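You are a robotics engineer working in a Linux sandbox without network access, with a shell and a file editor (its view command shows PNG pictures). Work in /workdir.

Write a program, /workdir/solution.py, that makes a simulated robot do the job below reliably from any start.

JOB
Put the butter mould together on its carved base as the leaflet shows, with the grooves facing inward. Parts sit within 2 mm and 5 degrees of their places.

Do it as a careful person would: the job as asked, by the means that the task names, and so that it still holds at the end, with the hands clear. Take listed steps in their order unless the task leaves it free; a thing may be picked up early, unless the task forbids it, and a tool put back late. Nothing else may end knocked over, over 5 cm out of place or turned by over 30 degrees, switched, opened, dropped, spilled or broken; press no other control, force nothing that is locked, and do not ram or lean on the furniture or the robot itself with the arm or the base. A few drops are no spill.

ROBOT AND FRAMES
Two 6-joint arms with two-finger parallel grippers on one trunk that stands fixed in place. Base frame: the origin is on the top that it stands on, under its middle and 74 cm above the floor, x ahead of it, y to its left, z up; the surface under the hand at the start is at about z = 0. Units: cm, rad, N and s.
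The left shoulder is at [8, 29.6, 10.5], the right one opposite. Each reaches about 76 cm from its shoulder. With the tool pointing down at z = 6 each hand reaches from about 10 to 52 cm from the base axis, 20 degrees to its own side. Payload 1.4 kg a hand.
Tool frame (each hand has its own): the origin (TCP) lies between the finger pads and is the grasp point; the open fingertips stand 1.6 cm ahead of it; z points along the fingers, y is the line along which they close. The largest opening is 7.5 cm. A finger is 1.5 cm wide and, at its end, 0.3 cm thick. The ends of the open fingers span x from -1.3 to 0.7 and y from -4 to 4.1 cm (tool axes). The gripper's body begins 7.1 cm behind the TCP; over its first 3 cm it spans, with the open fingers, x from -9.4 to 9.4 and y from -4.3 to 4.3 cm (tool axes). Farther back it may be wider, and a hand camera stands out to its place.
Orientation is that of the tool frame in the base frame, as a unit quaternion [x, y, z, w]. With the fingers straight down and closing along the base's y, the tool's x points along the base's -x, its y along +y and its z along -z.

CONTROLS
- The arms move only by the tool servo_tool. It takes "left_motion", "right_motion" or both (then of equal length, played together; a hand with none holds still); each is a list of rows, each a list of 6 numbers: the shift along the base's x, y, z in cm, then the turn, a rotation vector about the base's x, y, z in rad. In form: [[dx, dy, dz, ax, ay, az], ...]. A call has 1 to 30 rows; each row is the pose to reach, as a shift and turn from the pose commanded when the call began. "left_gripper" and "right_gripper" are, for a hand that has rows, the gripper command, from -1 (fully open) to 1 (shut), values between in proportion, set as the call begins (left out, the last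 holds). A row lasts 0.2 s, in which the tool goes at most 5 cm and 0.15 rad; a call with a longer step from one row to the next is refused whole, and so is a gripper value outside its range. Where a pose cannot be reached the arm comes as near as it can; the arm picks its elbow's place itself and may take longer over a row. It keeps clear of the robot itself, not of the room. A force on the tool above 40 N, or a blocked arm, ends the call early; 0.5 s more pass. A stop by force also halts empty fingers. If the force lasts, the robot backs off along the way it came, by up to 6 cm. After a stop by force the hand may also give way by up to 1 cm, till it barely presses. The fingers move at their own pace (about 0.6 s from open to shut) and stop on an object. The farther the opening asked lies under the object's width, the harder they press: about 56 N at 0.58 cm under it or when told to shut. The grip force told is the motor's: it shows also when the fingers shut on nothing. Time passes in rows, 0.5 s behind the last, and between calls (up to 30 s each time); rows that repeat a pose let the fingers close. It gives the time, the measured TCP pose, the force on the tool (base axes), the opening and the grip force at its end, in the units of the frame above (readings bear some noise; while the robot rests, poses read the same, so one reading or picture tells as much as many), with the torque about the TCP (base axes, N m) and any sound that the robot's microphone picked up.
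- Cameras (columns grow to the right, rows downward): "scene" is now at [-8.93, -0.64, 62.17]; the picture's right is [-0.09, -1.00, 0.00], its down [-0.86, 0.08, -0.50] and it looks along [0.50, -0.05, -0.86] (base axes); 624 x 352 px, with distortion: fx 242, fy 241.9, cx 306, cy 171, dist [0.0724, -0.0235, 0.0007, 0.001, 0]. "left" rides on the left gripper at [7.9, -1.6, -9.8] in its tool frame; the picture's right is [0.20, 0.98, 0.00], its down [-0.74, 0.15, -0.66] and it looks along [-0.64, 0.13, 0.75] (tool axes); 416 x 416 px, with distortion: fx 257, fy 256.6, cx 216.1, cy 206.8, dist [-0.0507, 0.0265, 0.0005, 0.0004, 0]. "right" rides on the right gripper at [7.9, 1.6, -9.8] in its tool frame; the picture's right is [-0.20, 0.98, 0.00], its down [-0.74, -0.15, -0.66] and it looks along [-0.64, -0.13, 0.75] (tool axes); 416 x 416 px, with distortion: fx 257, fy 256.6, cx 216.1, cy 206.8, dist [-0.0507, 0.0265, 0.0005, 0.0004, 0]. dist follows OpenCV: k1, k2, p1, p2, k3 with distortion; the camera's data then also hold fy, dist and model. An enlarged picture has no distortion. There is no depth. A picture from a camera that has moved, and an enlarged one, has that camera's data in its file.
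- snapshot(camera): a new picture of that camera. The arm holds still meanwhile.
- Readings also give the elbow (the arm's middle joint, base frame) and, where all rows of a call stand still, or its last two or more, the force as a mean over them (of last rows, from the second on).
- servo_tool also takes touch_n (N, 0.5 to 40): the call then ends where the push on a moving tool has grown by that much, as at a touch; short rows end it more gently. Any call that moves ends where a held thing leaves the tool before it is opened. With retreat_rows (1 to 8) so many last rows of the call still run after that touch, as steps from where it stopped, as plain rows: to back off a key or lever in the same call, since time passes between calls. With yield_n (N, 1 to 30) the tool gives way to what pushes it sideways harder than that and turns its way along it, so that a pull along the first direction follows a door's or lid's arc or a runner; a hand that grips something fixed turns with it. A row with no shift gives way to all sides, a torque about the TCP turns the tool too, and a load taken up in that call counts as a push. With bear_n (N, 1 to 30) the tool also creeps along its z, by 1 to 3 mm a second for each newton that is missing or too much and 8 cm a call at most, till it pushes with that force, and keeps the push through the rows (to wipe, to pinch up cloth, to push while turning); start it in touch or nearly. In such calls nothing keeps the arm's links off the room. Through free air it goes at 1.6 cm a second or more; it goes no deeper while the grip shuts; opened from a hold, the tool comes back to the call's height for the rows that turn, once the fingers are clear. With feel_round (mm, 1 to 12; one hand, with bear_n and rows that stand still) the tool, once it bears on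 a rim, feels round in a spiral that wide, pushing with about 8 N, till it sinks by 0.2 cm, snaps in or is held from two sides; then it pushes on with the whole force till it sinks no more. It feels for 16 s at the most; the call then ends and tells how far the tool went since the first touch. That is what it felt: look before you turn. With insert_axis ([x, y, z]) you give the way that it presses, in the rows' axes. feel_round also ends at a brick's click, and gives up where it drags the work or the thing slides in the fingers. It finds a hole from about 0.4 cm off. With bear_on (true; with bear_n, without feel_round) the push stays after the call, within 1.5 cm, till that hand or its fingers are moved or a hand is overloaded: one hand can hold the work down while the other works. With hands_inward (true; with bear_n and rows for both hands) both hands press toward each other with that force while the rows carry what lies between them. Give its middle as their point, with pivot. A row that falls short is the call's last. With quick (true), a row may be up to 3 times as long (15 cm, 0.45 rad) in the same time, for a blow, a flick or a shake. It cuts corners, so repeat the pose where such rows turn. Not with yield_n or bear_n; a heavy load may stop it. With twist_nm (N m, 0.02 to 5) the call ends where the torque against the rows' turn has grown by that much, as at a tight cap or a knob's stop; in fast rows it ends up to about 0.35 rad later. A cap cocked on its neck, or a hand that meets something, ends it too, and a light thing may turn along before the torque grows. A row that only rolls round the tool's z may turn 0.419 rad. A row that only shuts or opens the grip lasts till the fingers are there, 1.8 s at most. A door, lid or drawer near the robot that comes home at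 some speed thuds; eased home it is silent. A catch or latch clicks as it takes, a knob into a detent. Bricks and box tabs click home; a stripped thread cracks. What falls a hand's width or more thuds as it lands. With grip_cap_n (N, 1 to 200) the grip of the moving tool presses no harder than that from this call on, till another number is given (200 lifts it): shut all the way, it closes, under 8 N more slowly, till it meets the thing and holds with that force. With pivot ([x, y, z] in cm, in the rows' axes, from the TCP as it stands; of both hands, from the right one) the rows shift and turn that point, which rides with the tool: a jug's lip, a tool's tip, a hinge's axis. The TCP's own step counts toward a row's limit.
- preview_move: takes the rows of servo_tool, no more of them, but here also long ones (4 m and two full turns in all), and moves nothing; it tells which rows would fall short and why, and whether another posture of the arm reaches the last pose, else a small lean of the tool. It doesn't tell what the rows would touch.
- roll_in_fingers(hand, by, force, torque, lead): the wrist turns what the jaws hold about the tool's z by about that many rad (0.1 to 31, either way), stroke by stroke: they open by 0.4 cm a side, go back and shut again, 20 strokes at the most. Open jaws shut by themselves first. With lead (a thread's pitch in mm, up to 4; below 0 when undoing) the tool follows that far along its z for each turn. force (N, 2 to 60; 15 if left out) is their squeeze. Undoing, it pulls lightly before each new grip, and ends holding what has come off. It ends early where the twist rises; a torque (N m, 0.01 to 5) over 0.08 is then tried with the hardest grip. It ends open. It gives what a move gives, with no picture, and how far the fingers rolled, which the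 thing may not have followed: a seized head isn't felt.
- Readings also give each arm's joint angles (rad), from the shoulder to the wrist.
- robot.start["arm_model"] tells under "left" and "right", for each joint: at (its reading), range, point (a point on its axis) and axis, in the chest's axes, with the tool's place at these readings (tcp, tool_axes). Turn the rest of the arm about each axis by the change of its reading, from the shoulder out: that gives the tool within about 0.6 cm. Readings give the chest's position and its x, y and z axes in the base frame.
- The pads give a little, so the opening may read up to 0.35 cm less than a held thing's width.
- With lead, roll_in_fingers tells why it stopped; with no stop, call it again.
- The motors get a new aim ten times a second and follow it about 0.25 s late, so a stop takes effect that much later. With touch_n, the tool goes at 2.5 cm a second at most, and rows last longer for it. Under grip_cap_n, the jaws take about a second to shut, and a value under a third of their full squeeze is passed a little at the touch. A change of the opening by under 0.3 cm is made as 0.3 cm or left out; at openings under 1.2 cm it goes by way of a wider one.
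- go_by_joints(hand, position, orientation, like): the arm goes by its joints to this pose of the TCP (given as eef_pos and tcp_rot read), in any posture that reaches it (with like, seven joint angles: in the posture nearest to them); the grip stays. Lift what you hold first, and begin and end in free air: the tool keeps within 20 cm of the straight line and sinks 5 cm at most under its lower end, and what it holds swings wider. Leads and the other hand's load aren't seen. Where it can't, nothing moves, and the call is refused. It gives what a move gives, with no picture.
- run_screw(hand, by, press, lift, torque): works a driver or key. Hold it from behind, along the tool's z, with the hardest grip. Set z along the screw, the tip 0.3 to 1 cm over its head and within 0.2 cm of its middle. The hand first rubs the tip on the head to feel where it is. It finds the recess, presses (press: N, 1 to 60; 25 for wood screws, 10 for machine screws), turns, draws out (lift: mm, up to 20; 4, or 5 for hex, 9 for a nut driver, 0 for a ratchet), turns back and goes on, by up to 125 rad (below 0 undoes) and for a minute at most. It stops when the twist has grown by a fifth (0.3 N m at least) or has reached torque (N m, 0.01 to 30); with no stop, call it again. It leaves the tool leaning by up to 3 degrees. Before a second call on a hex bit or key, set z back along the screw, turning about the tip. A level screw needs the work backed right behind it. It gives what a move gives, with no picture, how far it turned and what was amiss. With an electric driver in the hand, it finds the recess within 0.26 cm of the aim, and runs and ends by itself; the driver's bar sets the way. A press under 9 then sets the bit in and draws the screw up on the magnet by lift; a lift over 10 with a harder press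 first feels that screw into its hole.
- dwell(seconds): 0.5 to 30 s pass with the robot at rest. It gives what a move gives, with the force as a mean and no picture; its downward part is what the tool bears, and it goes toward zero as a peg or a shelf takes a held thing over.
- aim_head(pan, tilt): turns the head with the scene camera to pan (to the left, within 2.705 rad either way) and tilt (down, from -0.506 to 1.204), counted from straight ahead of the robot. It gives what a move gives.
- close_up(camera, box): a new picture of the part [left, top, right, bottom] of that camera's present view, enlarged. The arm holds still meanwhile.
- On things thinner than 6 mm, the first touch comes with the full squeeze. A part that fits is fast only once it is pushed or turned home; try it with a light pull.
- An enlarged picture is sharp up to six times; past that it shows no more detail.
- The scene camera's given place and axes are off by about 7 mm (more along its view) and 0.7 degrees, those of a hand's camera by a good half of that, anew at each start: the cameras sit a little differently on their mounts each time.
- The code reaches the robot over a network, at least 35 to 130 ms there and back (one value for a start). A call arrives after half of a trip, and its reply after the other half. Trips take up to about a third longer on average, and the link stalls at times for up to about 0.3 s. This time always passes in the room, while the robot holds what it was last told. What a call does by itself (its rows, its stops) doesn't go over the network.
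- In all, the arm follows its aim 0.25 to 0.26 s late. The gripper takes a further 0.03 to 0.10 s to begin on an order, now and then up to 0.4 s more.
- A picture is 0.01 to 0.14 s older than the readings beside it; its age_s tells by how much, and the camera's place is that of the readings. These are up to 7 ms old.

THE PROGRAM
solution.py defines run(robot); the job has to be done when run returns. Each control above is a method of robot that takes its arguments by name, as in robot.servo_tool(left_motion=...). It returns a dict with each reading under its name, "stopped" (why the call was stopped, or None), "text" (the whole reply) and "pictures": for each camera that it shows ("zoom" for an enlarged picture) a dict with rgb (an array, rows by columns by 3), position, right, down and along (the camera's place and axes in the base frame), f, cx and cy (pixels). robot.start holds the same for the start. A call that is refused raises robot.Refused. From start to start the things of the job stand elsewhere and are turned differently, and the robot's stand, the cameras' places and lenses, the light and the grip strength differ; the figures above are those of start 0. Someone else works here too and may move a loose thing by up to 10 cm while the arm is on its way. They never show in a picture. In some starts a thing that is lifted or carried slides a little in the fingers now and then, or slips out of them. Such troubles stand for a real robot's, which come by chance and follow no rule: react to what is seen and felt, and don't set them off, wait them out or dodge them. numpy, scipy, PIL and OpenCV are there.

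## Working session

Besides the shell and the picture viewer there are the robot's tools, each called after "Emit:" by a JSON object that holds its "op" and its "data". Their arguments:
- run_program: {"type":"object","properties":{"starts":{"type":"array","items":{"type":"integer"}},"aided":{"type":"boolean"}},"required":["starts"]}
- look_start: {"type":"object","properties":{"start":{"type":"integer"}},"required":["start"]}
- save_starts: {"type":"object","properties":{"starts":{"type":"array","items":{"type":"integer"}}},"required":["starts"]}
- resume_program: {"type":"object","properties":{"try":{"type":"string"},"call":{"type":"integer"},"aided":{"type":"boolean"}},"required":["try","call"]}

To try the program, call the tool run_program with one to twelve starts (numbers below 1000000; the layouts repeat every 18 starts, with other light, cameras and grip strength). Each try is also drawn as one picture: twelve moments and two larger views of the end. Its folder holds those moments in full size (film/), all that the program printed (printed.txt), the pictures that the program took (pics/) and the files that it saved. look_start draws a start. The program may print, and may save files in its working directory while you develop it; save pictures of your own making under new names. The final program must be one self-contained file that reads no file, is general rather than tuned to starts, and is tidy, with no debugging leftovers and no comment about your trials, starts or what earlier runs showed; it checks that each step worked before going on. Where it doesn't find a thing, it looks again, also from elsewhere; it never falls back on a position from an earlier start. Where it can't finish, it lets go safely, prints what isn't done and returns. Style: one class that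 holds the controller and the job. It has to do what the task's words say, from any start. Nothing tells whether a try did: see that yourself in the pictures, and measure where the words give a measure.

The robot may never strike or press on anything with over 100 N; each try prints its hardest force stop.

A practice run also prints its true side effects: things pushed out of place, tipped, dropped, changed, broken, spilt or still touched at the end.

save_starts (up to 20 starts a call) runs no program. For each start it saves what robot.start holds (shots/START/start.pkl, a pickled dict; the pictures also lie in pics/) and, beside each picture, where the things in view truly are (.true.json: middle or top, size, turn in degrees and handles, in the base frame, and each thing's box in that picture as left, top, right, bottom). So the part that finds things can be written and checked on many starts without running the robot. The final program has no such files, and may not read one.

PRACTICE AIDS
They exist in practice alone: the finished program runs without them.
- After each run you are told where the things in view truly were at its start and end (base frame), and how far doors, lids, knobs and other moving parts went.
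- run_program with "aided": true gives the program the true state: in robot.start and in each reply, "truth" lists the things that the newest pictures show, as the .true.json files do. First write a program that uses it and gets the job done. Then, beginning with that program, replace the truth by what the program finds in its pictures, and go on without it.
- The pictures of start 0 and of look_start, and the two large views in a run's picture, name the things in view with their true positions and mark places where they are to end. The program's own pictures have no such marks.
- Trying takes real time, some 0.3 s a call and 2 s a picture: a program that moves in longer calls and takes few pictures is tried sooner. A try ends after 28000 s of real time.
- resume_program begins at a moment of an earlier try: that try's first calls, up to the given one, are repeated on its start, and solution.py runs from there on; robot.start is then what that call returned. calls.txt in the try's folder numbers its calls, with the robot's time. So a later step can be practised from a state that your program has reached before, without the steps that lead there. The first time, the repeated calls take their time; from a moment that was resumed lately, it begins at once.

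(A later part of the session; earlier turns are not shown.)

```bash
cd /workdir && cat src/d_arm.py src/e_room.py src/f_parts.py src/g_hand.py src/h_grips.py
```

```text
# ---------------------------------------------------------------- arms

SHOULDERS = {"left": (6, 30, 10.5), "right": (6, -30, 10.5)}
LOW = np.array([-2.55, -1.536, -1.536, -1.536, -1.536, -2.06])
HIGH = np.array([2.55, 2.06, 1.483, 1.536, 1.536, 2.06])
AXES = [2, 1, 1, 1, 2, 0]
OFFSETS = [(0, 0, 0), (2, 0, 0), (0, 0, 26.4), (24.5, 0, 6), (7.4, 0, 0), (0, 0, 0)]
FLANGE = pose((16.63, 0, -4.4), [[0, 0, 1], [0, 1, 0], [-1, 0, 0]])
DOWN = np.diag([-1.0, 1.0, -1.0])
SWEEP = np.array([40, 40, 35, 20, 18, 9])
FULL_OPENING = 7.5
TIP = np.array([0.1, 0, 1.3])
FINGER = np.array([(-4.55, 0.11, -3.5), (-0.59, -0.09, 1.2), (0.76, -0.09, 1.2),
                   (0.76, 0.2, 1.2), (0.75, 0.67, -1.41), (0.8, 1.7, -4.0)])
FOOT = shape([(-5, 3.3, -10.3, 10.3, -10.5, -9), (-5, 5, -5, 5, -10.5, 4)])
LIMBS = {1: shape([(-4, 4, -4.5, 4.5, -3, 31)]),
         2: shape([(-4, 8, -4, 4, -4, 9.5), (6, 26, -3.2, 3.2, 2.8, 9.2)]),
         3: shape([(-3.5, 11, -3.7, 3.7, -3.5, 8)]),
         6: shape([(-7.6, -1.2, -3.2, 3.2, -19, -10), (-9.4, 0.8, -4.3, 4.3, -10, -5.6),
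                   (0, 10.2, -3.3, 3.3, -12.4, -9.2)])}
PAWS = shape([(-5, 0.8, -5.5, 5.5, -5.6, 1.4)])


def chain(root, angles):
    """The frames of an arm's six links and of its tool, for any number of postures."""
    frames, frame = [], root
    for axis, offset, angle in zip(AXES, OFFSETS, np.moveaxis(np.asarray(angles, float), -1, 0)):
        joint = np.tile(pose(offset), angle.shape + (1, 1))
        a, b = (axis + 1) % 3, (axis + 2) % 3
        joint[..., a, a] = joint[..., b, b] = np.cos(angle)
        joint[..., b, a], joint[..., a, b] = np.sin(angle), -np.sin(angle)
        frame = frame @ joint
        frames.append(frame)
    return np.stack(frames + [frame @ FLANGE], -3)


def posture(root, tools):
    """The joint angles that bring the tool to the poses; NaN where the arm is too short."""
    wrist = inverse(root) @ tools @ inverse(FLANGE)
    x, y, z = np.moveaxis(wrist[..., :3, 3], -1, 0)
    yaw = np.arctan2(y, x)
    cos, sin = np.cos(yaw)[..., None], np.sin(yaw)[..., None]
    outward = cos * wrist[..., 0, :3] + sin * wrist[..., 1, :3]
    sideways = cos * wrist[..., 1, :3] - sin * wrist[..., 0, :3]
    pitch = np.arctan2(-wrist[..., 2, 0], outward[..., 0])
    reach, rise = np.hypot(x, y) - 2 - 7.4 * np.cos(pitch), z + 7.4 * np.sin(pitch)
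    span = np.hypot(reach, rise)
    with np.errstate(invalid="ignore"):
        upper = np.arctan2(rise, reach) + np.arccos((26.4 ** 2 + span ** 2 - 24.5 ** 2 - 6 ** 2) / (52.8 * span))
    fore = np.arctan2(6, 24.5) - np.arctan2(rise - 26.4 * np.sin(upper), reach - 26.4 * np.cos(upper))
    return np.stack([yaw, np.pi / 2 - upper, fore + upper - np.pi / 2, pitch - fore,
                     np.arcsin(np.clip(sideways[..., 0], -1, 1)),
                     np.arctan2(-sideways[..., 2], sideways[..., 1])], -1)


def leeway(angles):
    """How far the postures stay from the joints' limits and from a stretched elbow."""
    free = np.minimum(angles - LOW, HIGH - angles).min(-1)
    return np.nan_to_num(np.minimum(free, (angles[..., 2] + 1.2) / 2), nan=-1.0)


def balls(solid, margin):
    """Spheres (x, y, z, radius) that fill the solid's boxes and mark their corners."""
    out = []
    for box in solid.boxes:
        radius = (box[1] - box[0]).min() / 2
        counts = np.ceil((box[1] - box[0]) / max(2 * radius, 1.5) + 0.5).astype(int)
        lines = [np.unique(np.linspace(a + radius, b - radius, n).round(3)) for a, b, n in zip(*box, counts)]
        out += [(*centre, radius + margin) for centre in itertools.product(*lines)]
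        out += [(*corner, margin / 2) for corner in corners(box)]
    return np.array(out)


def finger_balls(opening):
    levels = [(TIP[2], -0.65, 0.3, 0.02), (0.5, -1.2, 0.42, 0.1), (-0.4, -2, 0.55, 0.2), (-1.4, -2.8, 0.75, 0.3),
              (-2.7, -3.9, 1.25, 0.4), (-4, -5, 1.8, 0.5), (-5.6, -9.3, 2.3, 0.5)]
    out = []
    for (z, back, thickness, margin), side in itertools.product(levels, (1, -1)):
        for x in np.linspace(back, 0.8, min(5, int(2.5 - back))):
            out.append((x, side * (opening / 2 + thickness), z, margin))
            if z > -2:
                out.append((x, side * opening / 2, z, min(margin, 0.15)))
    return np.array(out)


LIMB_BALLS = {index: balls(solid, 1.0) for index, solid in LIMBS.items()}


def box_distance(points, boxes):
    beyond = np.maximum(boxes[..., 0, :] - points, points - boxes[..., 1, :])
    return np.sqrt((np.maximum(beyond, 0) ** 2).sum(-1)) + np.minimum(beyond.max(-1), 0)


def clearance(frames, spheres, things, floor=-np.inf):
    """For each frame, the free distance (up to 5 cm) between the spheres that it carries and the things."""
    points = spheres[:, :3] @ frames[:, :3, :3].transpose(0, 2, 1) + frames[:, None, :3, 3]
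    radii = spheres[:, 3]
    least = np.minimum((points[..., 2] - radii).min(1) - floor, 5.0)
    middle = spheres[:, :3].mean(0)
    extent = (np.linalg.norm(spheres[:, :3] - middle, axis=1) + radii).max()
    middles = frames[:, :3, :3] @ middle + frames[:, :3, 3]
    for thing in things:
        into = inverse(thing.pose)
        near = np.flatnonzero(box_distance(carry(into, middles), thing.shape.bounds) - extent < least)
        if len(near):
            local = carry(into, points[near])
            free = box_distance(local, thing.shape.bounds) - radii
            rows, columns = np.nonzero(free < least[near, None])
            free[rows, columns] = box_distance(local[rows, columns, None], thing.shape.boxes).min(1) - radii[columns]
            least[near] = np.minimum(least[near], free.min(1))
    return least


# ---------------------------------------------------------------- the room

CELL = 0.5
MAP_CORNER = np.array([-30.0, -90.0])
MAP_SIZE = (300, 360)
POLE = [block(np.eye(4), (-5, 4.5, -4.8, 4.8, 0, 9)),
        block(pose((0, 0, 5), turn(Y * -0.3)), (-3.5, 3.5, -3.5, 3.5, 0, 70))]


def map_layers(view, robot):
    """Seen from above: where the picture shows the table, something pale, the floor, or anything else."""
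    cells = np.stack(np.meshgrid(*map(np.arange, MAP_SIZE), [0]), -1)[:, :, 0] * CELL + np.r_[MAP_CORNER, 0]
    pixels, depth = project(view, cells)
    shown = cv2.dilate(silhouette(view, robot), np.ones((7, 7))) == 0
    table = np.hypot(view.red, view.yellow) < 0.11
    pale = ~table & (view.red < 0.25) & (view.yellow < 0)
    floor = view.red - view.yellow > 0.36
    classes = np.dstack([table, pale, floor, ~table]) & shown[..., None]
    pixels = pixels.astype(np.float32)
    layers = cv2.remap(classes.astype(np.float32), pixels[..., 0], pixels[..., 1], cv2.INTER_LINEAR)
    return (layers > 0.5) & (depth > 20)[..., None]


def cell_place(cells):
    return np.asarray(cells, float) * CELL + MAP_CORNER


def disc(radius):
    size = 2 * round(radius / CELL) + 1
    return cv2.getStructuringElement(cv2.MORPH_ELLIPSE, (size, size))


def table_outline(layers):
    """The table's corners, in map cells."""
    table = cv2.morphologyEx(layers[..., 0].astype(np.uint8), cv2.MORPH_OPEN, disc(1))
    _, labels, stats, _ = cv2.connectedComponentsWithStats(table)
    large = 1 + np.flatnonzero(stats[1:, cv2.CC_STAT_AREA] * CELL ** 2 > 40)
    if not len(large):
        raise RuntimeError("the table is not in view")
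    return cv2.approxPolyDP(cv2.convexHull(cv2.findNonZero(np.isin(labels, large).astype(np.uint8))), 4, True)[:, 0]


def find_walls(layers, rim):
    """A wall stands on each edge of the table behind which there is something pale and no floor."""
    walls = []
    for start, end in zip(rim, np.roll(rim, -1, 0)):
        along = unit(end - start)
        outward = np.array([along[1], -along[0]])
        probes = (np.linspace(start, end, 60) + outward * 3 / CELL).astype(int)
        probes = probes[((probes >= 0) & (probes < MAP_SIZE)).all(1)]
        _, pale, floor, _ = layers[probes[:, 1], probes[:, 0]].sum(0) * norm(end - start) * CELL / 60
        if pale > 10 and floor < 0.1 * pale:
            frame = flat_pose(*cell_place((start + end) / 2), 0, np.arctan2(outward[1], outward[0]))
            walls.append(block(frame, (-1.5, 50, -100, 100, -50, 150)))
    return walls


def find_leaflet(layers, inside):
    """The leaflet, from its foot: a straight pale edge of 42 cm with table before and beside it."""
    pale = layers[..., 1] & (cv2.erode(inside, disc(4)) > 0)
    evidence = pale.astype(np.float32) - layers[..., 0]
    x, y = np.meshgrid(*[np.arange(-48, 49) * CELL] * 2)
    best = (0, None)
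    for yaw in np.arange(-180, 180, 2) * DEG:
        along, behind = x * np.cos(yaw) + y * np.sin(yaw), y * np.cos(yaw) - x * np.sin(yaw)
        face = (np.abs(along) < 21) & (behind > 0) & (behind < 1.5)
        around = (np.abs(along) < 23) & (behind > -1.5) & (behind < np.where(np.abs(along) < 21, 0, 1))
        pattern = np.where(face, 1 / face.sum(), -0.3 * around / around.sum()).astype(np.float32)
        _, score, _, cell = cv2.minMaxLoc(cv2.matchTemplate(evidence, pattern, cv2.TM_CCORR))
        if score > best[0]:
            best = (score, flat_pose(*cell_place(np.add(cell, 48)), 0, yaw))
    if best[0] < 0.7:
        return []
    return [block(best[1] @ pose(rotation=turn(X * -27 * DEG)), (-22, 22, -1, 25, -12, 31))]


def find_clutter(layers, free):
    """Low blocks round whatever else covers the table where it should be free."""
    rest = cv2.morphologyEx((layers[..., 3] & free).astype(np.uint8), cv2.MORPH_OPEN, disc(1.5))
    clutter = []
    for contour in cv2.findContours(rest, cv2.RETR_EXTERNAL, cv2.CHAIN_APPROX_SIMPLE)[0]:
        if cv2.contourArea(contour) * CELL ** 2 > 25:
            middle, size, angle = cv2.minAreaRect(contour)
            a, b = np.array(size) * CELL / 2 + 1
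            clutter.append(block(flat_pose(*cell_place(middle), 0, angle * DEG), (-a, a, -b, b, 0, 13)))
    return clutter


# ---------------------------------------------------------------- finding parts

RESTS = {"base": [(0, 0, 0)],
         "side": [(0, 0, 0), (90, 0, 0), (-90, 0, 0)],
         "board": [(0, 0, 0), (0, 90, 0), (90, 0, 0)],
         "tie": [(0, 0, 0), (0, 90, 0), (0, 180, 0)],
         "plunger": [(0, 0, 0), (101, 0, 0), (0, 118, 0)]}


def vertices(kind):
    return np.concatenate(SHAPES[kind].hulls)


def middle_of(part):
    return carry(part.pose, part.shape.bounds.mean(0))


def on_table(kind, rotation, place):
    """The pose in which the part stands on the table, so turned, with its middle over the place."""
    middle = rotation @ SHAPES[kind].bounds.mean(0)
    return pose((place[0] - middle[0], place[1] - middle[1], -(vertices(kind) @ rotation[2]).min()), rotation)


def new_part(kind, frame):
    return Record(kind=kind, shape=SHAPES[kind], pose=frame, rest=frame, seat=None, in_hand=None)


def levelled(frame, rest):
    """The rotation of the rest pose, turned about the vertical to match the frame."""
    return turn(Z * gap(frame, rest)[5]) @ rest[:3, :3]


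def table_link(part, shift, angle, rise=0.02):
    return link(part, None, part.rest, (shift, shift, rise, 0.004, 0.004, angle), part.shape.bounds.mean(0))


def wood_left(view, known):
    """Where the picture shows wood or brass that the known things don't account for."""
    covered = cv2.dilate(silhouette(view, known), np.ones((5, 5))) > 0
    return cv2.morphologyEx(((view.wood > 0.5) & ~covered).astype(np.uint8), cv2.MORPH_OPEN, np.ones((2, 2)))


def patches(view, mask, least_area):
    """The patches of the mask that cover at least that many square cm; scale is in pixels per cm."""
    joined = cv2.morphologyEx(mask.astype(np.uint8), cv2.MORPH_CLOSE, np.ones((5, 5)))
    count, labels, stats, middles = cv2.connectedComponentsWithStats(joined)
    out = []
    for label in range(1, count):
        left, top, width, height, area = stats[label]
        place = ground_point(view, middles[label], 2)
        scale = view.focal[0] / max(project(view, place)[1], 1)
        if area > least_area * scale ** 2:
            out.append(Record(place=place, box=np.array([left, top, left + width, top + height]), scale=scale,
                              mask=labels == label, area=area / scale ** 2))
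    return out


def guesses(view, patch, kind, rest, known):
    """The two poses in which a part of this kind, resting that way, covers the patch best."""
    scale = min(1.0, 5 / patch.scale)
    size = tuple(np.round(view.size * scale).astype(int))
    bare = np.where((silhouette(view, known) > 0) | view.grey, 0, 1 - view.wood)
    layers = cv2.resize(np.dstack([patch.mask, bare]).astype(np.float32), size, interpolation=cv2.INTER_AREA)
    left, top, right, bottom = (patch.box * scale).astype(int) + (0, 0, 80, 80)
    layers = np.pad(layers, ((40, 40), (40, 40), (0, 0)))[top:bottom, left:right]
    found = []
    for yaw in np.arange(0, 180 if kind != "plunger" and rest == (0, 0, 0) else 360, 7.5):
        part = new_part(kind, on_table(kind, turn(Z * yaw * DEG) @ turn(np.array(rest) * DEG), patch.place))
        mask = silhouette(view, [part], scale)
        x, y, width, height = cv2.boundingRect(mask)
        if not width or width + 4 > layers.shape[1] or height + 4 > layers.shape[0]:
            continue
        mask = np.pad(mask[y:y + height, x:x + width], 2)
        ring = cv2.dilate(mask, np.ones((5, 5))) - mask
        pattern = np.dstack([mask / mask.sum(), 0.5 * ring / ring.sum() - mask / mask.sum()]).astype(np.float32)
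        _, score, _, corner = cv2.minMaxLoc(cv2.matchTemplate(layers, pattern, cv2.TM_CCORR))
        shift = (np.add(corner, (left - 38, top - 38)) - (x, y)) / scale
        middle = middle_of(part)
        place = ground_point(view, project(view, middle)[0] + shift, middle[2])
        found.append((score, yaw, on_table(kind, part.pose[:3, :3], place)))
    found = sorted((entry for entry in found if entry[0] > 0.5), key=lambda entry: -entry[0])
    others = [entry for entry in found if 20 < (entry[1] - found[0][1]) % 180 < 160 and entry[0] > 0.85 * found[0][0]]
    return [entry[2] for entry in found[:1] + others[:1]]


def spot(view, patch, kinds, known):
    """The part of one of these kinds whose edges and outline match the patch best, or None."""
    best, most = None, 3.0
    unexplained = ~view.grey & (silhouette(view, known) == 0)
    for kind, rest in [(kind, rest) for kind in kinds for rest in RESTS[kind]]:
        for frame, angle in itertools.product(guesses(view, patch, kind, rest, known), (0, np.pi)[:1 + (kind == "side")]):
            part = new_part(kind, swing(carry(frame, SHAPES[kind].bounds.mean(0)), Z * angle) @ frame)
            result = fit([view], known + [part], [table_link(part, 1, 0.2, 0.6)], (8, 5, 3, 2), 4)
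            seen, part.share = support(result, [part])
            inside = (cv2.erode(silhouette(view, [part]), np.ones((3, 3))) > 0) & unexplained
            if not inside.any() or part.share < 0.5:
                continue
            brass = np.median((view.yellow - view.red)[inside]) > 0
            merit = seen * (part.share - 0.5) * 4 / patch.scale + (5 * view.wood[inside] - 4).sum() / patch.scale ** 2 / 2
            merit *= (1.0 if rest == (0, 0, 0) else 0.85) * (1.0 if brass == (kind == "tie") else 0.5)
            part.info = (seen, round(part.share, 2), round(view.wood[inside].mean(), 2), np.median((view.yellow - view.red)[inside]))
            if merit > most:
                height = middle_of(new_part(kind, frame))[2]
                place = ground_point(view, project(view, middle_of(part))[0], height)
                part.pose = part.rest = on_table(kind, levelled(part.pose, part.rest), place)
                best, most = part, merit
    return best


# ---------------------------------------------------------------- hand cameras

def finger_outline(opening):
    """Points on the rims of both fingers, and the way along the rim that has the finger on its right."""
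    shares = (np.linspace(0.08, 0.8, 14), np.linspace(0.3, 0.7, 3), [0.5], np.linspace(0.1, 0.85, 8),
              np.linspace(0.2, 0.8, 8))
    spans = np.diff(FINGER, axis=0)
    points = np.array([start + span * s for start, span, own in zip(FINGER, spans, shares) for s in own])
    ways = np.repeat(spans, [len(own) for own in shares], 0)
    points = points + Y * opening / 2
    return np.r_[points, points * (1, -1, 1)], np.r_[ways, ways * (-1, 1, -1)]


def hand_shape(opening):
    finger = np.r_[FINGER, corners(np.array([(-9.3, 0, -7), (0.8, 2.3, -5.6)]))] + Y * opening / 2
    return Record(hulls=[finger, finger * (1, -1, 1), corners(np.array([(-9.4, -5, -9), (1, 5, -6)]))])


def true_mount(picture, mount, opening):
    """Where a hand's camera truly sits, from the dark fingers in its picture; and the share of rim that fits."""
    view = make_view(picture, Record(pose=np.eye(4)), mount, TABLE_TINT)
    light = cv2.GaussianBlur(view.layers[..., 0], (0, 0), 0.5)
    points, ways = finger_outline(opening)
    spread, step = np.repeat([0.4, 0.005], 3), np.zeros(6)
    taps = np.arange(-3, 3.01, 0.5)
    slope = (taps * np.exp(-taps ** 2 / 1.6) / 1.55)[None]
    rows = np.arange(len(points))
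    for reach in (18, 12, 7, 4, 2.5, 2):
        pixels = project(view, points, nudge(mount, step * spread))[0]
        across = unit(project(view, points + 0.01 * ways, nudge(mount, step * spread))[0] - pixels)[:, ::-1] * (1, -1)
        offsets = np.arange(-reach - 3, reach + 3.01, 0.5)
        grid = (pixels[:, None] + across[:, None] * offsets[:, None]).astype(np.float32)
        profile = cv2.remap(light, grid[..., 0], grid[..., 1], cv2.INTER_LINEAR, borderMode=cv2.BORDER_REPLICATE)
        rise = cv2.filter2D(profile, -1, slope)
        contrast = (rise / (cv2.blur(profile, (13, 1)) + 0.004))[:, 6:-6]
        near = contrast.argmax(1)[:, None] + np.arange(3, 10)
        weights = np.maximum(rise[rows[:, None], near], 1e-6) ** 4
        edges = pixels + across * ((weights * offsets[near]).sum(1) / weights.sum(1))[:, None]
        clear = ramp(contrast.max(1), 0.1, 0.4)

        def misses(guess):
            return ((project(view, points, nudge(mount, guess * spread))[0] - edges) * across).sum(1)

        step = least_squares(lambda guess: np.r_[np.arctan(misses(guess) / (0.3 * reach)) * clear * 1.5, guess], step).x
    return nudge(mount, step * spread), float(np.mean((np.abs(misses(step)) < 0.8) & (clear > 0.5)))


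# ---------------------------------------------------------------- grips and seats

PAD = TIP - Z * 0.5
SPARE = 2.0
HOVER = 3.5
HOLDS = {"side": [(Y, 1.4, (0, 0, 5), 0), (Y, 1.4, (3.5, 0, 5), 1), (Y, 1.4, (-3.5, 0, 5), 1)]
         + [(Z, 6.2, (x, y, 3.1), 2) for x in (-4, 4) for y in (-0.3, 0.3)],
         "board": [(X, 0.8, (0, 0, 4.4), 0), (X, 0.8, (0, 1.5, 4.4), 1), (X, 0.8, (0, -1.5, 4.4), 1)]
         + [(Z, 5.4, (x, y, 2.7), 2) for x in (-0.3, 0.3) for y in (-2.3, 2.3)],
         "tie": [(X, 1.1, (0, 0, z), 0) for z in (2.35, 2.55, 2.7)] + [(X, 1.1, (0, y, 1.9), 1) for y in (-3.8, 0, 3.8)],
         "plunger": [(turn(Z * a * DEG) @ X, 3.0, (0, 0, 7.1), 0) for a in range(0, 180, 20)]}
SEATS = {"side": [flat_pose(0, -3.7, 1.4, 0), flat_pose(0, 3.7, 1.4, np.pi)],
         "board": [pose((5.8, 0, 2.2)), pose((-5.8, 0, 2.2))],
         "tie": [pose((7.45, 0, 5.65)), pose((-7.45, 0, 5.65))],
         "plunger": [pose((0, 0, 2.2))]}
DEPTHS = {"side": 0.8, "board": 5.4, "tie": 1.55, "plunger": 6.05}
DROPS = {"side": 0, "board": 0, "tie": 0.25, "plunger": 0}
ON_END = {"side": [Y * np.pi / 2, -Y * np.pi / 2], "board": [X * np.pi / 2, -X * np.pi / 2]}
TWISTS = (0, 20, -20, 40, -40, 55, -55)
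HALF_TURN = flat_pose(0, 0, 0, np.pi)


def grips_of(kind):
    """Tool poses in the part's frame, from all round each hold (closing axis, width, pads' place, cost)."""
    tools, widths, costs = [], [], []
    part = Record(pose=np.eye(4), shape=SHAPES[kind])
    pad = np.array([(x, 0, z, 1) for x in np.linspace(-0.55, 0.7, 6) for z in TIP[2] - np.arange(0.05, 1.2, 0.1)])
    for closing, width, place, cost in HOLDS[kind]:
        ways = [turn(closing * a * DEG) @ (Y if closing[2] else Z) for a in np.arange(0, 360, 7.5)]
        frames = np.array([pose(place, np.c_[np.cross(y, z), y, z]) @ pose(-PAD)
                           for z in ways for y in (closing, -closing)])
        spheres = np.r_[LIMB_BALLS[6], finger_balls(min(width + SPARE, FULL_OPENING))]
        touching = (box_distance((pad @ frames.transpose(0, 2, 1))[..., None, :3], part.shape.boxes).min(2) < 0).mean(1)
        usable = (clearance(frames, spheres, [part]) > 0) & (touching > 0.27)
        tools += list(frames[usable])
        widths += [width] * usable.sum()
        costs += list(cost + 0.5 * (1 - touching[usable]))
    tools = np.array(tools)
    return Record(tools=tools, pads=(tools @ pose(PAD))[:, :3, 3], widths=np.array(widths), costs=np.array(costs))


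GRIPS = {kind: grips_of(kind) for kind in HOLDS}


def backed_off(tools, distance):
    """The tool poses, drawn back and up in the plane of the fingers."""
    closing = tools[..., :3, 1]
    out = tools.copy()
    out[..., :3, 3] += distance * unit(Z - tools[..., :3, 2] - closing[..., 2:] * closing)
    return out


def alike(kind, frame):
    """The poses in which a part looks the same."""
    return [frame] if kind == "side" else [frame, frame @ HALF_TURN]
```

```bash
cd /workdir && cat src/m_core.py src/n_survey.py
```

```text
# ---------------------------------------------------------------- the controller and the job

COUNTS = {"base": 1, "plunger": 1, "side": 2, "board": 2, "tie": 2}
FOLDED = np.array([0, -0.5, 0, 1.45, 0, 0])
HEADROOM = 8.5
REGRIP = 7.0
SHAKE = np.array([0.012, 0.012, -0.012, 0.02, -0.02, 0.02])


class MouldBuilder:
    """Drives both arms and the cameras, and does the job. A step that fails raises RuntimeError."""

    def __init__(self, robot):
        self.robot, self.readings = robot, robot.start
        self.chance = np.random.default_rng(1)
        self.arms = [self.new_arm(name) for name in SHOULDERS]
        self.head = Record(pose=np.eye(4), tint=TABLE_TINT, aim=robot.start["head pan, tilt"], wide=None)
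        self.parts, self.room, self.clutter = [], [], []
        self.table = self.bare = None

    # ------------------------------------------------------------ arms

    def new_arm(self, name):
        """root and bias correct the readings to where the arm truly is; doubt is their covariance."""
        home, aim, picture = pose(SHOULDERS[name]), self.read_pose(name), self.readings["pictures"][name]
        arm = Record(name=name, home=home, aim=aim, root=home, bias=np.zeros(6), load=None, opening=FULL_OPENING,
                     doubt=np.diag(np.repeat([1.2, 0.02, 0.03], [3, 3, 6]) ** 2), tint=TABLE_TINT,
                     looked_from=posture(home, aim), mount=inverse(aim) @ camera_pose(picture), mount_fit=0)
        self.calibrate(arm, picture)
        return arm

    def calibrate(self, arm, picture):
        mount, share = true_mount(picture, arm.mount, self.width(arm))
        if share > max(arm.mount_fit, 0.4):
            arm.mount, arm.mount_fit = mount, share

    def read_pose(self, name):
        return pose(self.readings[f"{name}_eef_pos"], Rotation.from_quat(self.readings[f"{name}_tcp_rot"]).as_matrix())

    def width(self, arm):
        return self.readings[f"{arm.name}_gripper_width"]

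    def angles(self, arm):
        return posture(arm.home, self.read_pose(arm.name))

    def frames(self, arm, angles=None):
        return chain(arm.root, (self.angles(arm) if angles is None else angles) + arm.bias)

    def tool(self, arm):
        return self.frames(arm)[6]

    def angles_for(self, arm, tools):
        return posture(arm.root, tools) - arm.bias

    def body(self, arm):
        frames = self.frames(arm)
        return [Record(pose=frames[6], shape=PAWS)] + [Record(pose=frames[k], shape=s) for k, s in LIMBS.items()]

    def fixtures(self):
        return POLE + [Record(pose=arm.home, shape=FOOT) for arm in self.arms]

    def room_for(self, arm, angles, opening, grip=None, without=None, floor=0.0, others=True):
        """The free distance round the arm in each posture. grip is a load's shape and pose in the hand."""
        frames = self.frames(arm, angles)
        other = next(other for other in self.arms if other is not arm)
        parts = [part for part in self.parts if part is not without and part is not arm.load]
        things = self.room + self.clutter + POLE + parts + (self.body(other) if others else [])
        spheres = np.r_[LIMB_BALLS[6], finger_balls(opening)]
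        if grip is not None:
            load = balls(grip.shape, 0.1)
            spheres = np.r_[spheres, np.c_[carry(grip.pose, load[:, :3]), load[:, 3]]]
        free = [clearance(frames[:, 6], spheres, things + self.fixtures()[len(POLE):], floor),
                clearance(inverse(frames[:, 1]) @ frames[:, 6], spheres, [Record(pose=np.eye(4), shape=LIMBS[1])]) + 1]
        free += [clearance(frames[:, k], LIMB_BALLS[k], things) for k in (1, 2, 3)]
        return np.min(free, 0)

    def room_now(self, arm, angles, floor=0.0):
        if arm.load is None:
            return self.room_for(arm, angles, arm.opening, floor=floor)
        return self.room_for(arm, angles, self.width(arm), Record(shape=arm.load.shape, pose=arm.load.in_hand), floor=floor)

    # ------------------------------------------------------------ moving

    def command(self, arm, tools, **options):
        """Plays the read-frame poses as rows. Tells whether they all ran."""
        rows = [gap(tool, arm.aim).round(5).tolist() for tool in tools]
        reply = self.readings = self.robot.servo_tool(**{f"{arm.name}_motion": rows}, **options)
        complete = not reply["stopped"] and not any("out of reach" in key for key in reply)
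        arm.aim = tools[-1] if complete else self.read_pose(arm.name)
        if arm.load is not None:
            arm.load.pose = self.tool(arm) @ arm.load.in_hand
            if self.width(arm) < arm.load.gripped - 0.45:
                self.forget(arm.load)
                kind, arm.load = arm.load.kind, None
                raise RuntimeError(f"the {kind} slipped out of the fingers")
        return complete

    def drive(self, arm, goal, pace=3.5):
        """Moves the joints straight to the posture, by at most pace cm a row, easing in and out."""
        path = np.linspace(posture(arm.home, arm.aim), goal, 30)
        tools = chain(arm.home, path)[:, 6]
        steps = np.array([gap(b, a) for a, b in zip(tools, tools[1:])])
        effort = np.maximum(np.linalg.norm(steps[:, :3], axis=1), np.linalg.norm(steps[:, 3:], axis=1) * 26)
        done = np.r_[0, np.cumsum(effort + 1e-9)] / pace
        count = int(done[-1]) + 1
        marks = np.r_[0.4, np.arange(count) + 1.2, count + 0.6] / (count + 0.6) * done[-1]
        rows = np.stack([np.interp(marks, done, column) for column in path.T], -1)
        for part in np.array_split(chain(arm.home, rows)[:, 6], -(-len(rows) // 20)):
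            if not self.command(arm, part):
                raise RuntimeError(f"the {arm.name} arm was stopped: {self.readings['stopped'] or 'out of reach'}")

    def route(self, arm, goal, margin, floor):
        """Postures that lead to the goal in straight joint moves that keep the margin, where the ends allow it."""
        ends = np.array([self.angles(arm), goal])
        allowed = self.room_now(arm, ends, floor) - 0.15

        def passable(first, second):
            line = np.linspace(first, second, int(norm((second - first) * SWEEP) / 1.5) + 2)
            away = np.linalg.norm((line[:, None] - ends) * SWEEP, axis=2)
            needed = np.minimum((allowed + 0.15 * np.maximum(away - 12, 0)).min(1), margin)
            return (self.room_now(arm, line, floor) >= needed).all()

        if passable(*ends):
            return [goal]
        shares = self.chance.uniform(-0.3, 1.3, (400, 1)).clip(0, 1)
        scatter = self.chance.normal((0, -0.5, 0.1, 0, 0, 0), (0.4, 0.6, 0.6, 0.4, 0.3, 0.4), (400, 6))
        nodes = ends[0] + (ends[1] - ends[0]) * shares + scatter * self.chance.uniform(0.05, 1, (400, 1))
        nodes = nodes[leeway(nodes) > 0.04]
        nodes = np.r_[ends, nodes[self.room_now(arm, nodes, floor) > min(allowed.min() + 1, margin)][:150]]
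        lengths = np.linalg.norm((nodes[:, None] - nodes) * SWEEP, axis=2) + 3
        lengths[0, 1] = lengths[1, 0] = 0
        checked = set()
        for _ in range(600):
            onward = dijkstra(lengths, indices=1, return_predecessors=True)[1]
            if onward[0] < 0:
                break
            path = [0]
            while path[-1] != 1:
                path.append(onward[path[-1]])
            for a, b in zip(path, path[1:]):
                if (a, b) not in checked and not passable(nodes[a], nodes[b]):
                    lengths[a, b] = lengths[b, a] = 0
                    break
                checked.add((a, b))
            else:
                return nodes[path[1:]]
        raise RuntimeError(f"no free way for the {arm.name} arm")

    def travel(self, arm, goal, margin=2.0, floor=HEADROOM, pace=3.5):
        for stop in self.route(arm, goal, margin, floor):
            self.drive(arm, stop, pace)

    def raised(self, arm, tool):
        """A posture close above the tool pose, with the hand and its load over everything on the table."""
        outward = unit((tool[:3, 3] - arm.root[:3, 3]) * (1, 1, 0))
        moves = np.array(list(itertools.product(np.arange(0, 19, 1.5), (0, 3, 7), np.arange(0, 0.9, 0.09))))
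        tools = np.array([nudge(tool, np.r_[Z * up - outward * back, np.cross(outward, Z) * tilt])
                          for up, back, tilt in moves])
        angles = self.angles_for(arm, tools)
        usable = leeway(angles) > 0.04
        if not usable.any():
            raise RuntimeError(f"the {arm.name} arm cannot rise")
        angles, costs = angles[usable], moves[usable] @ (0.3, 0.7, 10)
        return angles[np.argmin(costs - 10 * np.minimum(self.room_now(arm, angles, HEADROOM), 2.2))]

    def rise(self, arm):
        if self.room_now(arm, self.angles(arm)[None], HEADROOM)[0] < 1.5:
            self.travel(arm, self.raised(arm, self.tool(arm)), 1.0, 0.0, 2.0)

    def park(self, arm, azimuth=0.6):
        goal = FOLDED + np.eye(6)[0] * azimuth * np.sign(arm.home[1, 3])
        if norm(self.angles(arm) - goal) > 0.1:
            self.rise(arm)
            self.travel(arm, goal)

    def set_opening(self, arm, opening):
        self.command(arm, [arm.aim], **{f"{arm.name}_gripper": float(np.clip(1 - 2 * opening / FULL_OPENING, -1, 1))})
        arm.opening = opening

    # ------------------------------------------------------------ the scene camera

    def scene_view(self, picture):
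        self.head.tint = table_tint(picture["rgb"], self.head.tint)
        return veil(make_view(picture, self.head, camera_pose(picture), self.head.tint), self.robot_blocks())

    def turn_head(self, pan):
        """A wide view, with the head turned by pan from where it looks at the work."""
        aim = np.add(self.head.aim, (pan, 0))
        if norm(aim - self.readings["head pan, tilt"]) > 0.02:
            self.readings = self.robot.aim_head(pan=float(aim[0]), tilt=float(aim[1]))
        picture = self.robot.snapshot(camera="scene")["pictures"]["scene"]
        if self.head.wide is not None:
            motion = camera_pose(picture) @ inverse(self.head.wide.mount)
            self.head.pose = motion @ self.head.pose @ inverse(motion)
        self.head.wide = self.scene_view(picture)
        return self.head.wide

    def head_link(self):
        return link(self.head, None, self.head.pose, (0.5, 0.5, 0.5, 0.01, 0.01, 0.01), self.head.wide.mount[:3, 3])

    def zoom_box(self, box, power):
        """The box of the wide view, widened to the picture's proportions and enlarged by power at most."""
        size = self.head.wide.size
        span = size * np.clip(((box[2:] - box[:2] + 10) / size).max(), 1 / power, 1)
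        corner = np.clip((box[:2] + box[2:] - span) / 2, 0, size - span)
        return np.r_[corner, corner + span].astype(int)

    def zoom(self, box):
        return self.scene_view(self.robot.close_up(camera="scene", box=box.tolist())["pictures"]["zoom"])

    def robot_blocks(self):
        return self.fixtures() + [piece for arm in self.arms for piece in self.body(arm)]

    def map_room(self):
        """Finds the table, the walls and the leaflet."""
        views = [self.turn_head(pan) for pan in (0.6, -0.6, 0)]
        layers = np.any([map_layers(view, self.robot_blocks()) for view in views], 0)
        layers[..., 1:] &= ~layers[..., :1]
        rim = table_outline(layers)
        self.table = cv2.fillConvexPoly(np.zeros(layers.shape[:2], np.uint8), rim, 1)
        self.room = find_walls(layers, rim) + find_leaflet(layers, self.table)
        self.bare = cv2.morphologyEx(layers[..., 0].astype(np.uint8), cv2.MORPH_CLOSE, disc(2))

    def on_the_table(self, view):
        """Where the view looks at the table within the arms' reach, and not at the leaflet."""
        places = ground_point(view, np.dstack(np.meshgrid(*map(np.arange, view.size))), 2)
        cells = ((places[..., :2] - MAP_CORNER) / CELL).astype(np.float32)
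        inside = cv2.remap(self.table, cells[..., 0], cells[..., 1], cv2.INTER_NEAREST) > 0
        near = np.min([np.linalg.norm(places - arm.home[:3, 3], axis=-1) for arm in self.arms], 0) < 82
        faces = [block(thing.pose, (-21, 21, 0, 1, 0.5, 30)) for thing in self.room if thing.pose[2, 2] < 0.99]
        return inside & near & (silhouette(view, faces) == 0)

    def missing(self):
        return [kind for kind, count in COUNTS.items() if sum(part.kind == kind for part in self.parts) < count]

    def close_views(self, wide):
        """Enlarged views of all the wood and brass that the wide view shows on the table."""
        tinted = (wide.red + 0.25 * wide.yellow > 0.17) & (wide.yellow > 0) & self.on_the_table(wide)
        boxes = []
        for patch in sorted(patches(wide, tinted, 4), key=lambda patch: -norm(patch.box[2:] - patch.box[:2])):
            if not any((box[:2] < patch.box[:2] - 4).all() and (box[2:] > patch.box[2:] + 4).all() for box in boxes):
                boxes.append(self.zoom_box(patch.box, 3.5))
        return [self.zoom(box) for box in boxes]

    def identify(self, views):
        """Adds the parts that the views show and that aren't known yet."""
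        found = []
        for view in views:
            region, tried = self.on_the_table(view), []
            for _ in range(8):
                fresh = [patch for patch in patches(view, wood_left(view, self.parts + found) & region, 5)
                         if in_frame(view, patch.box.reshape(2, 2), 1).all()
                         and not any(norm(patch.box - box) < 8 for box in tried)]
                if not fresh:
                    break
                tried.append(fresh[0].box)
                part = spot(view, fresh[0], self.missing(), self.parts + found)
                found += [part] if part else []
        for part in sorted(found, key=lambda part: -part.share):
            if part.kind in self.missing():
                self.parts.append(part)

    def refit(self, views, reaches):
        result = fit(views, self.parts, [self.head_link()] + [self.part_link(part) for part in self.parts], reaches, 4)
        self.accept()
        return result

    def forget_moved(self, wide, views):
        """Forgets the parts that the pictures don't show in their places."""
        table = np.hypot(wide.red, wide.yellow) < 0.11
        result = self.refit(views, (6, 4, 3, 2))
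        for part in list(self.parts):
            seen, share = support(result, [part])
            inside = silhouette(wide, [part]) > 0
            if seen > 12 and share < 0.55 or (table & inside).sum() > 0.6 * inside.sum():
                self.forget(part)

    def forget(self, part):
        self.parts = [other for other in self.parts if other is not part and (part.kind != "base" or other.seat is None)]

    def survey(self):
        """Clears the view and finds all the parts."""
        for arm in self.arms:
            self.park(arm)
        if self.table is None:
            self.map_room()
        for pan in (0, 0.5, -0.5):
            wide = self.turn_head(pan)
            views = self.close_views(wide)
            if self.parts:
                self.forget_moved(wide, views)
            self.identify(views)
            if self.parts:
                self.refit(views, (3, 2, 2))
            if not self.missing():
                break
        else:
            raise RuntimeError("cannot find: " + ", ".join(self.missing()))
        if pan:
            self.turn_head(0)
```

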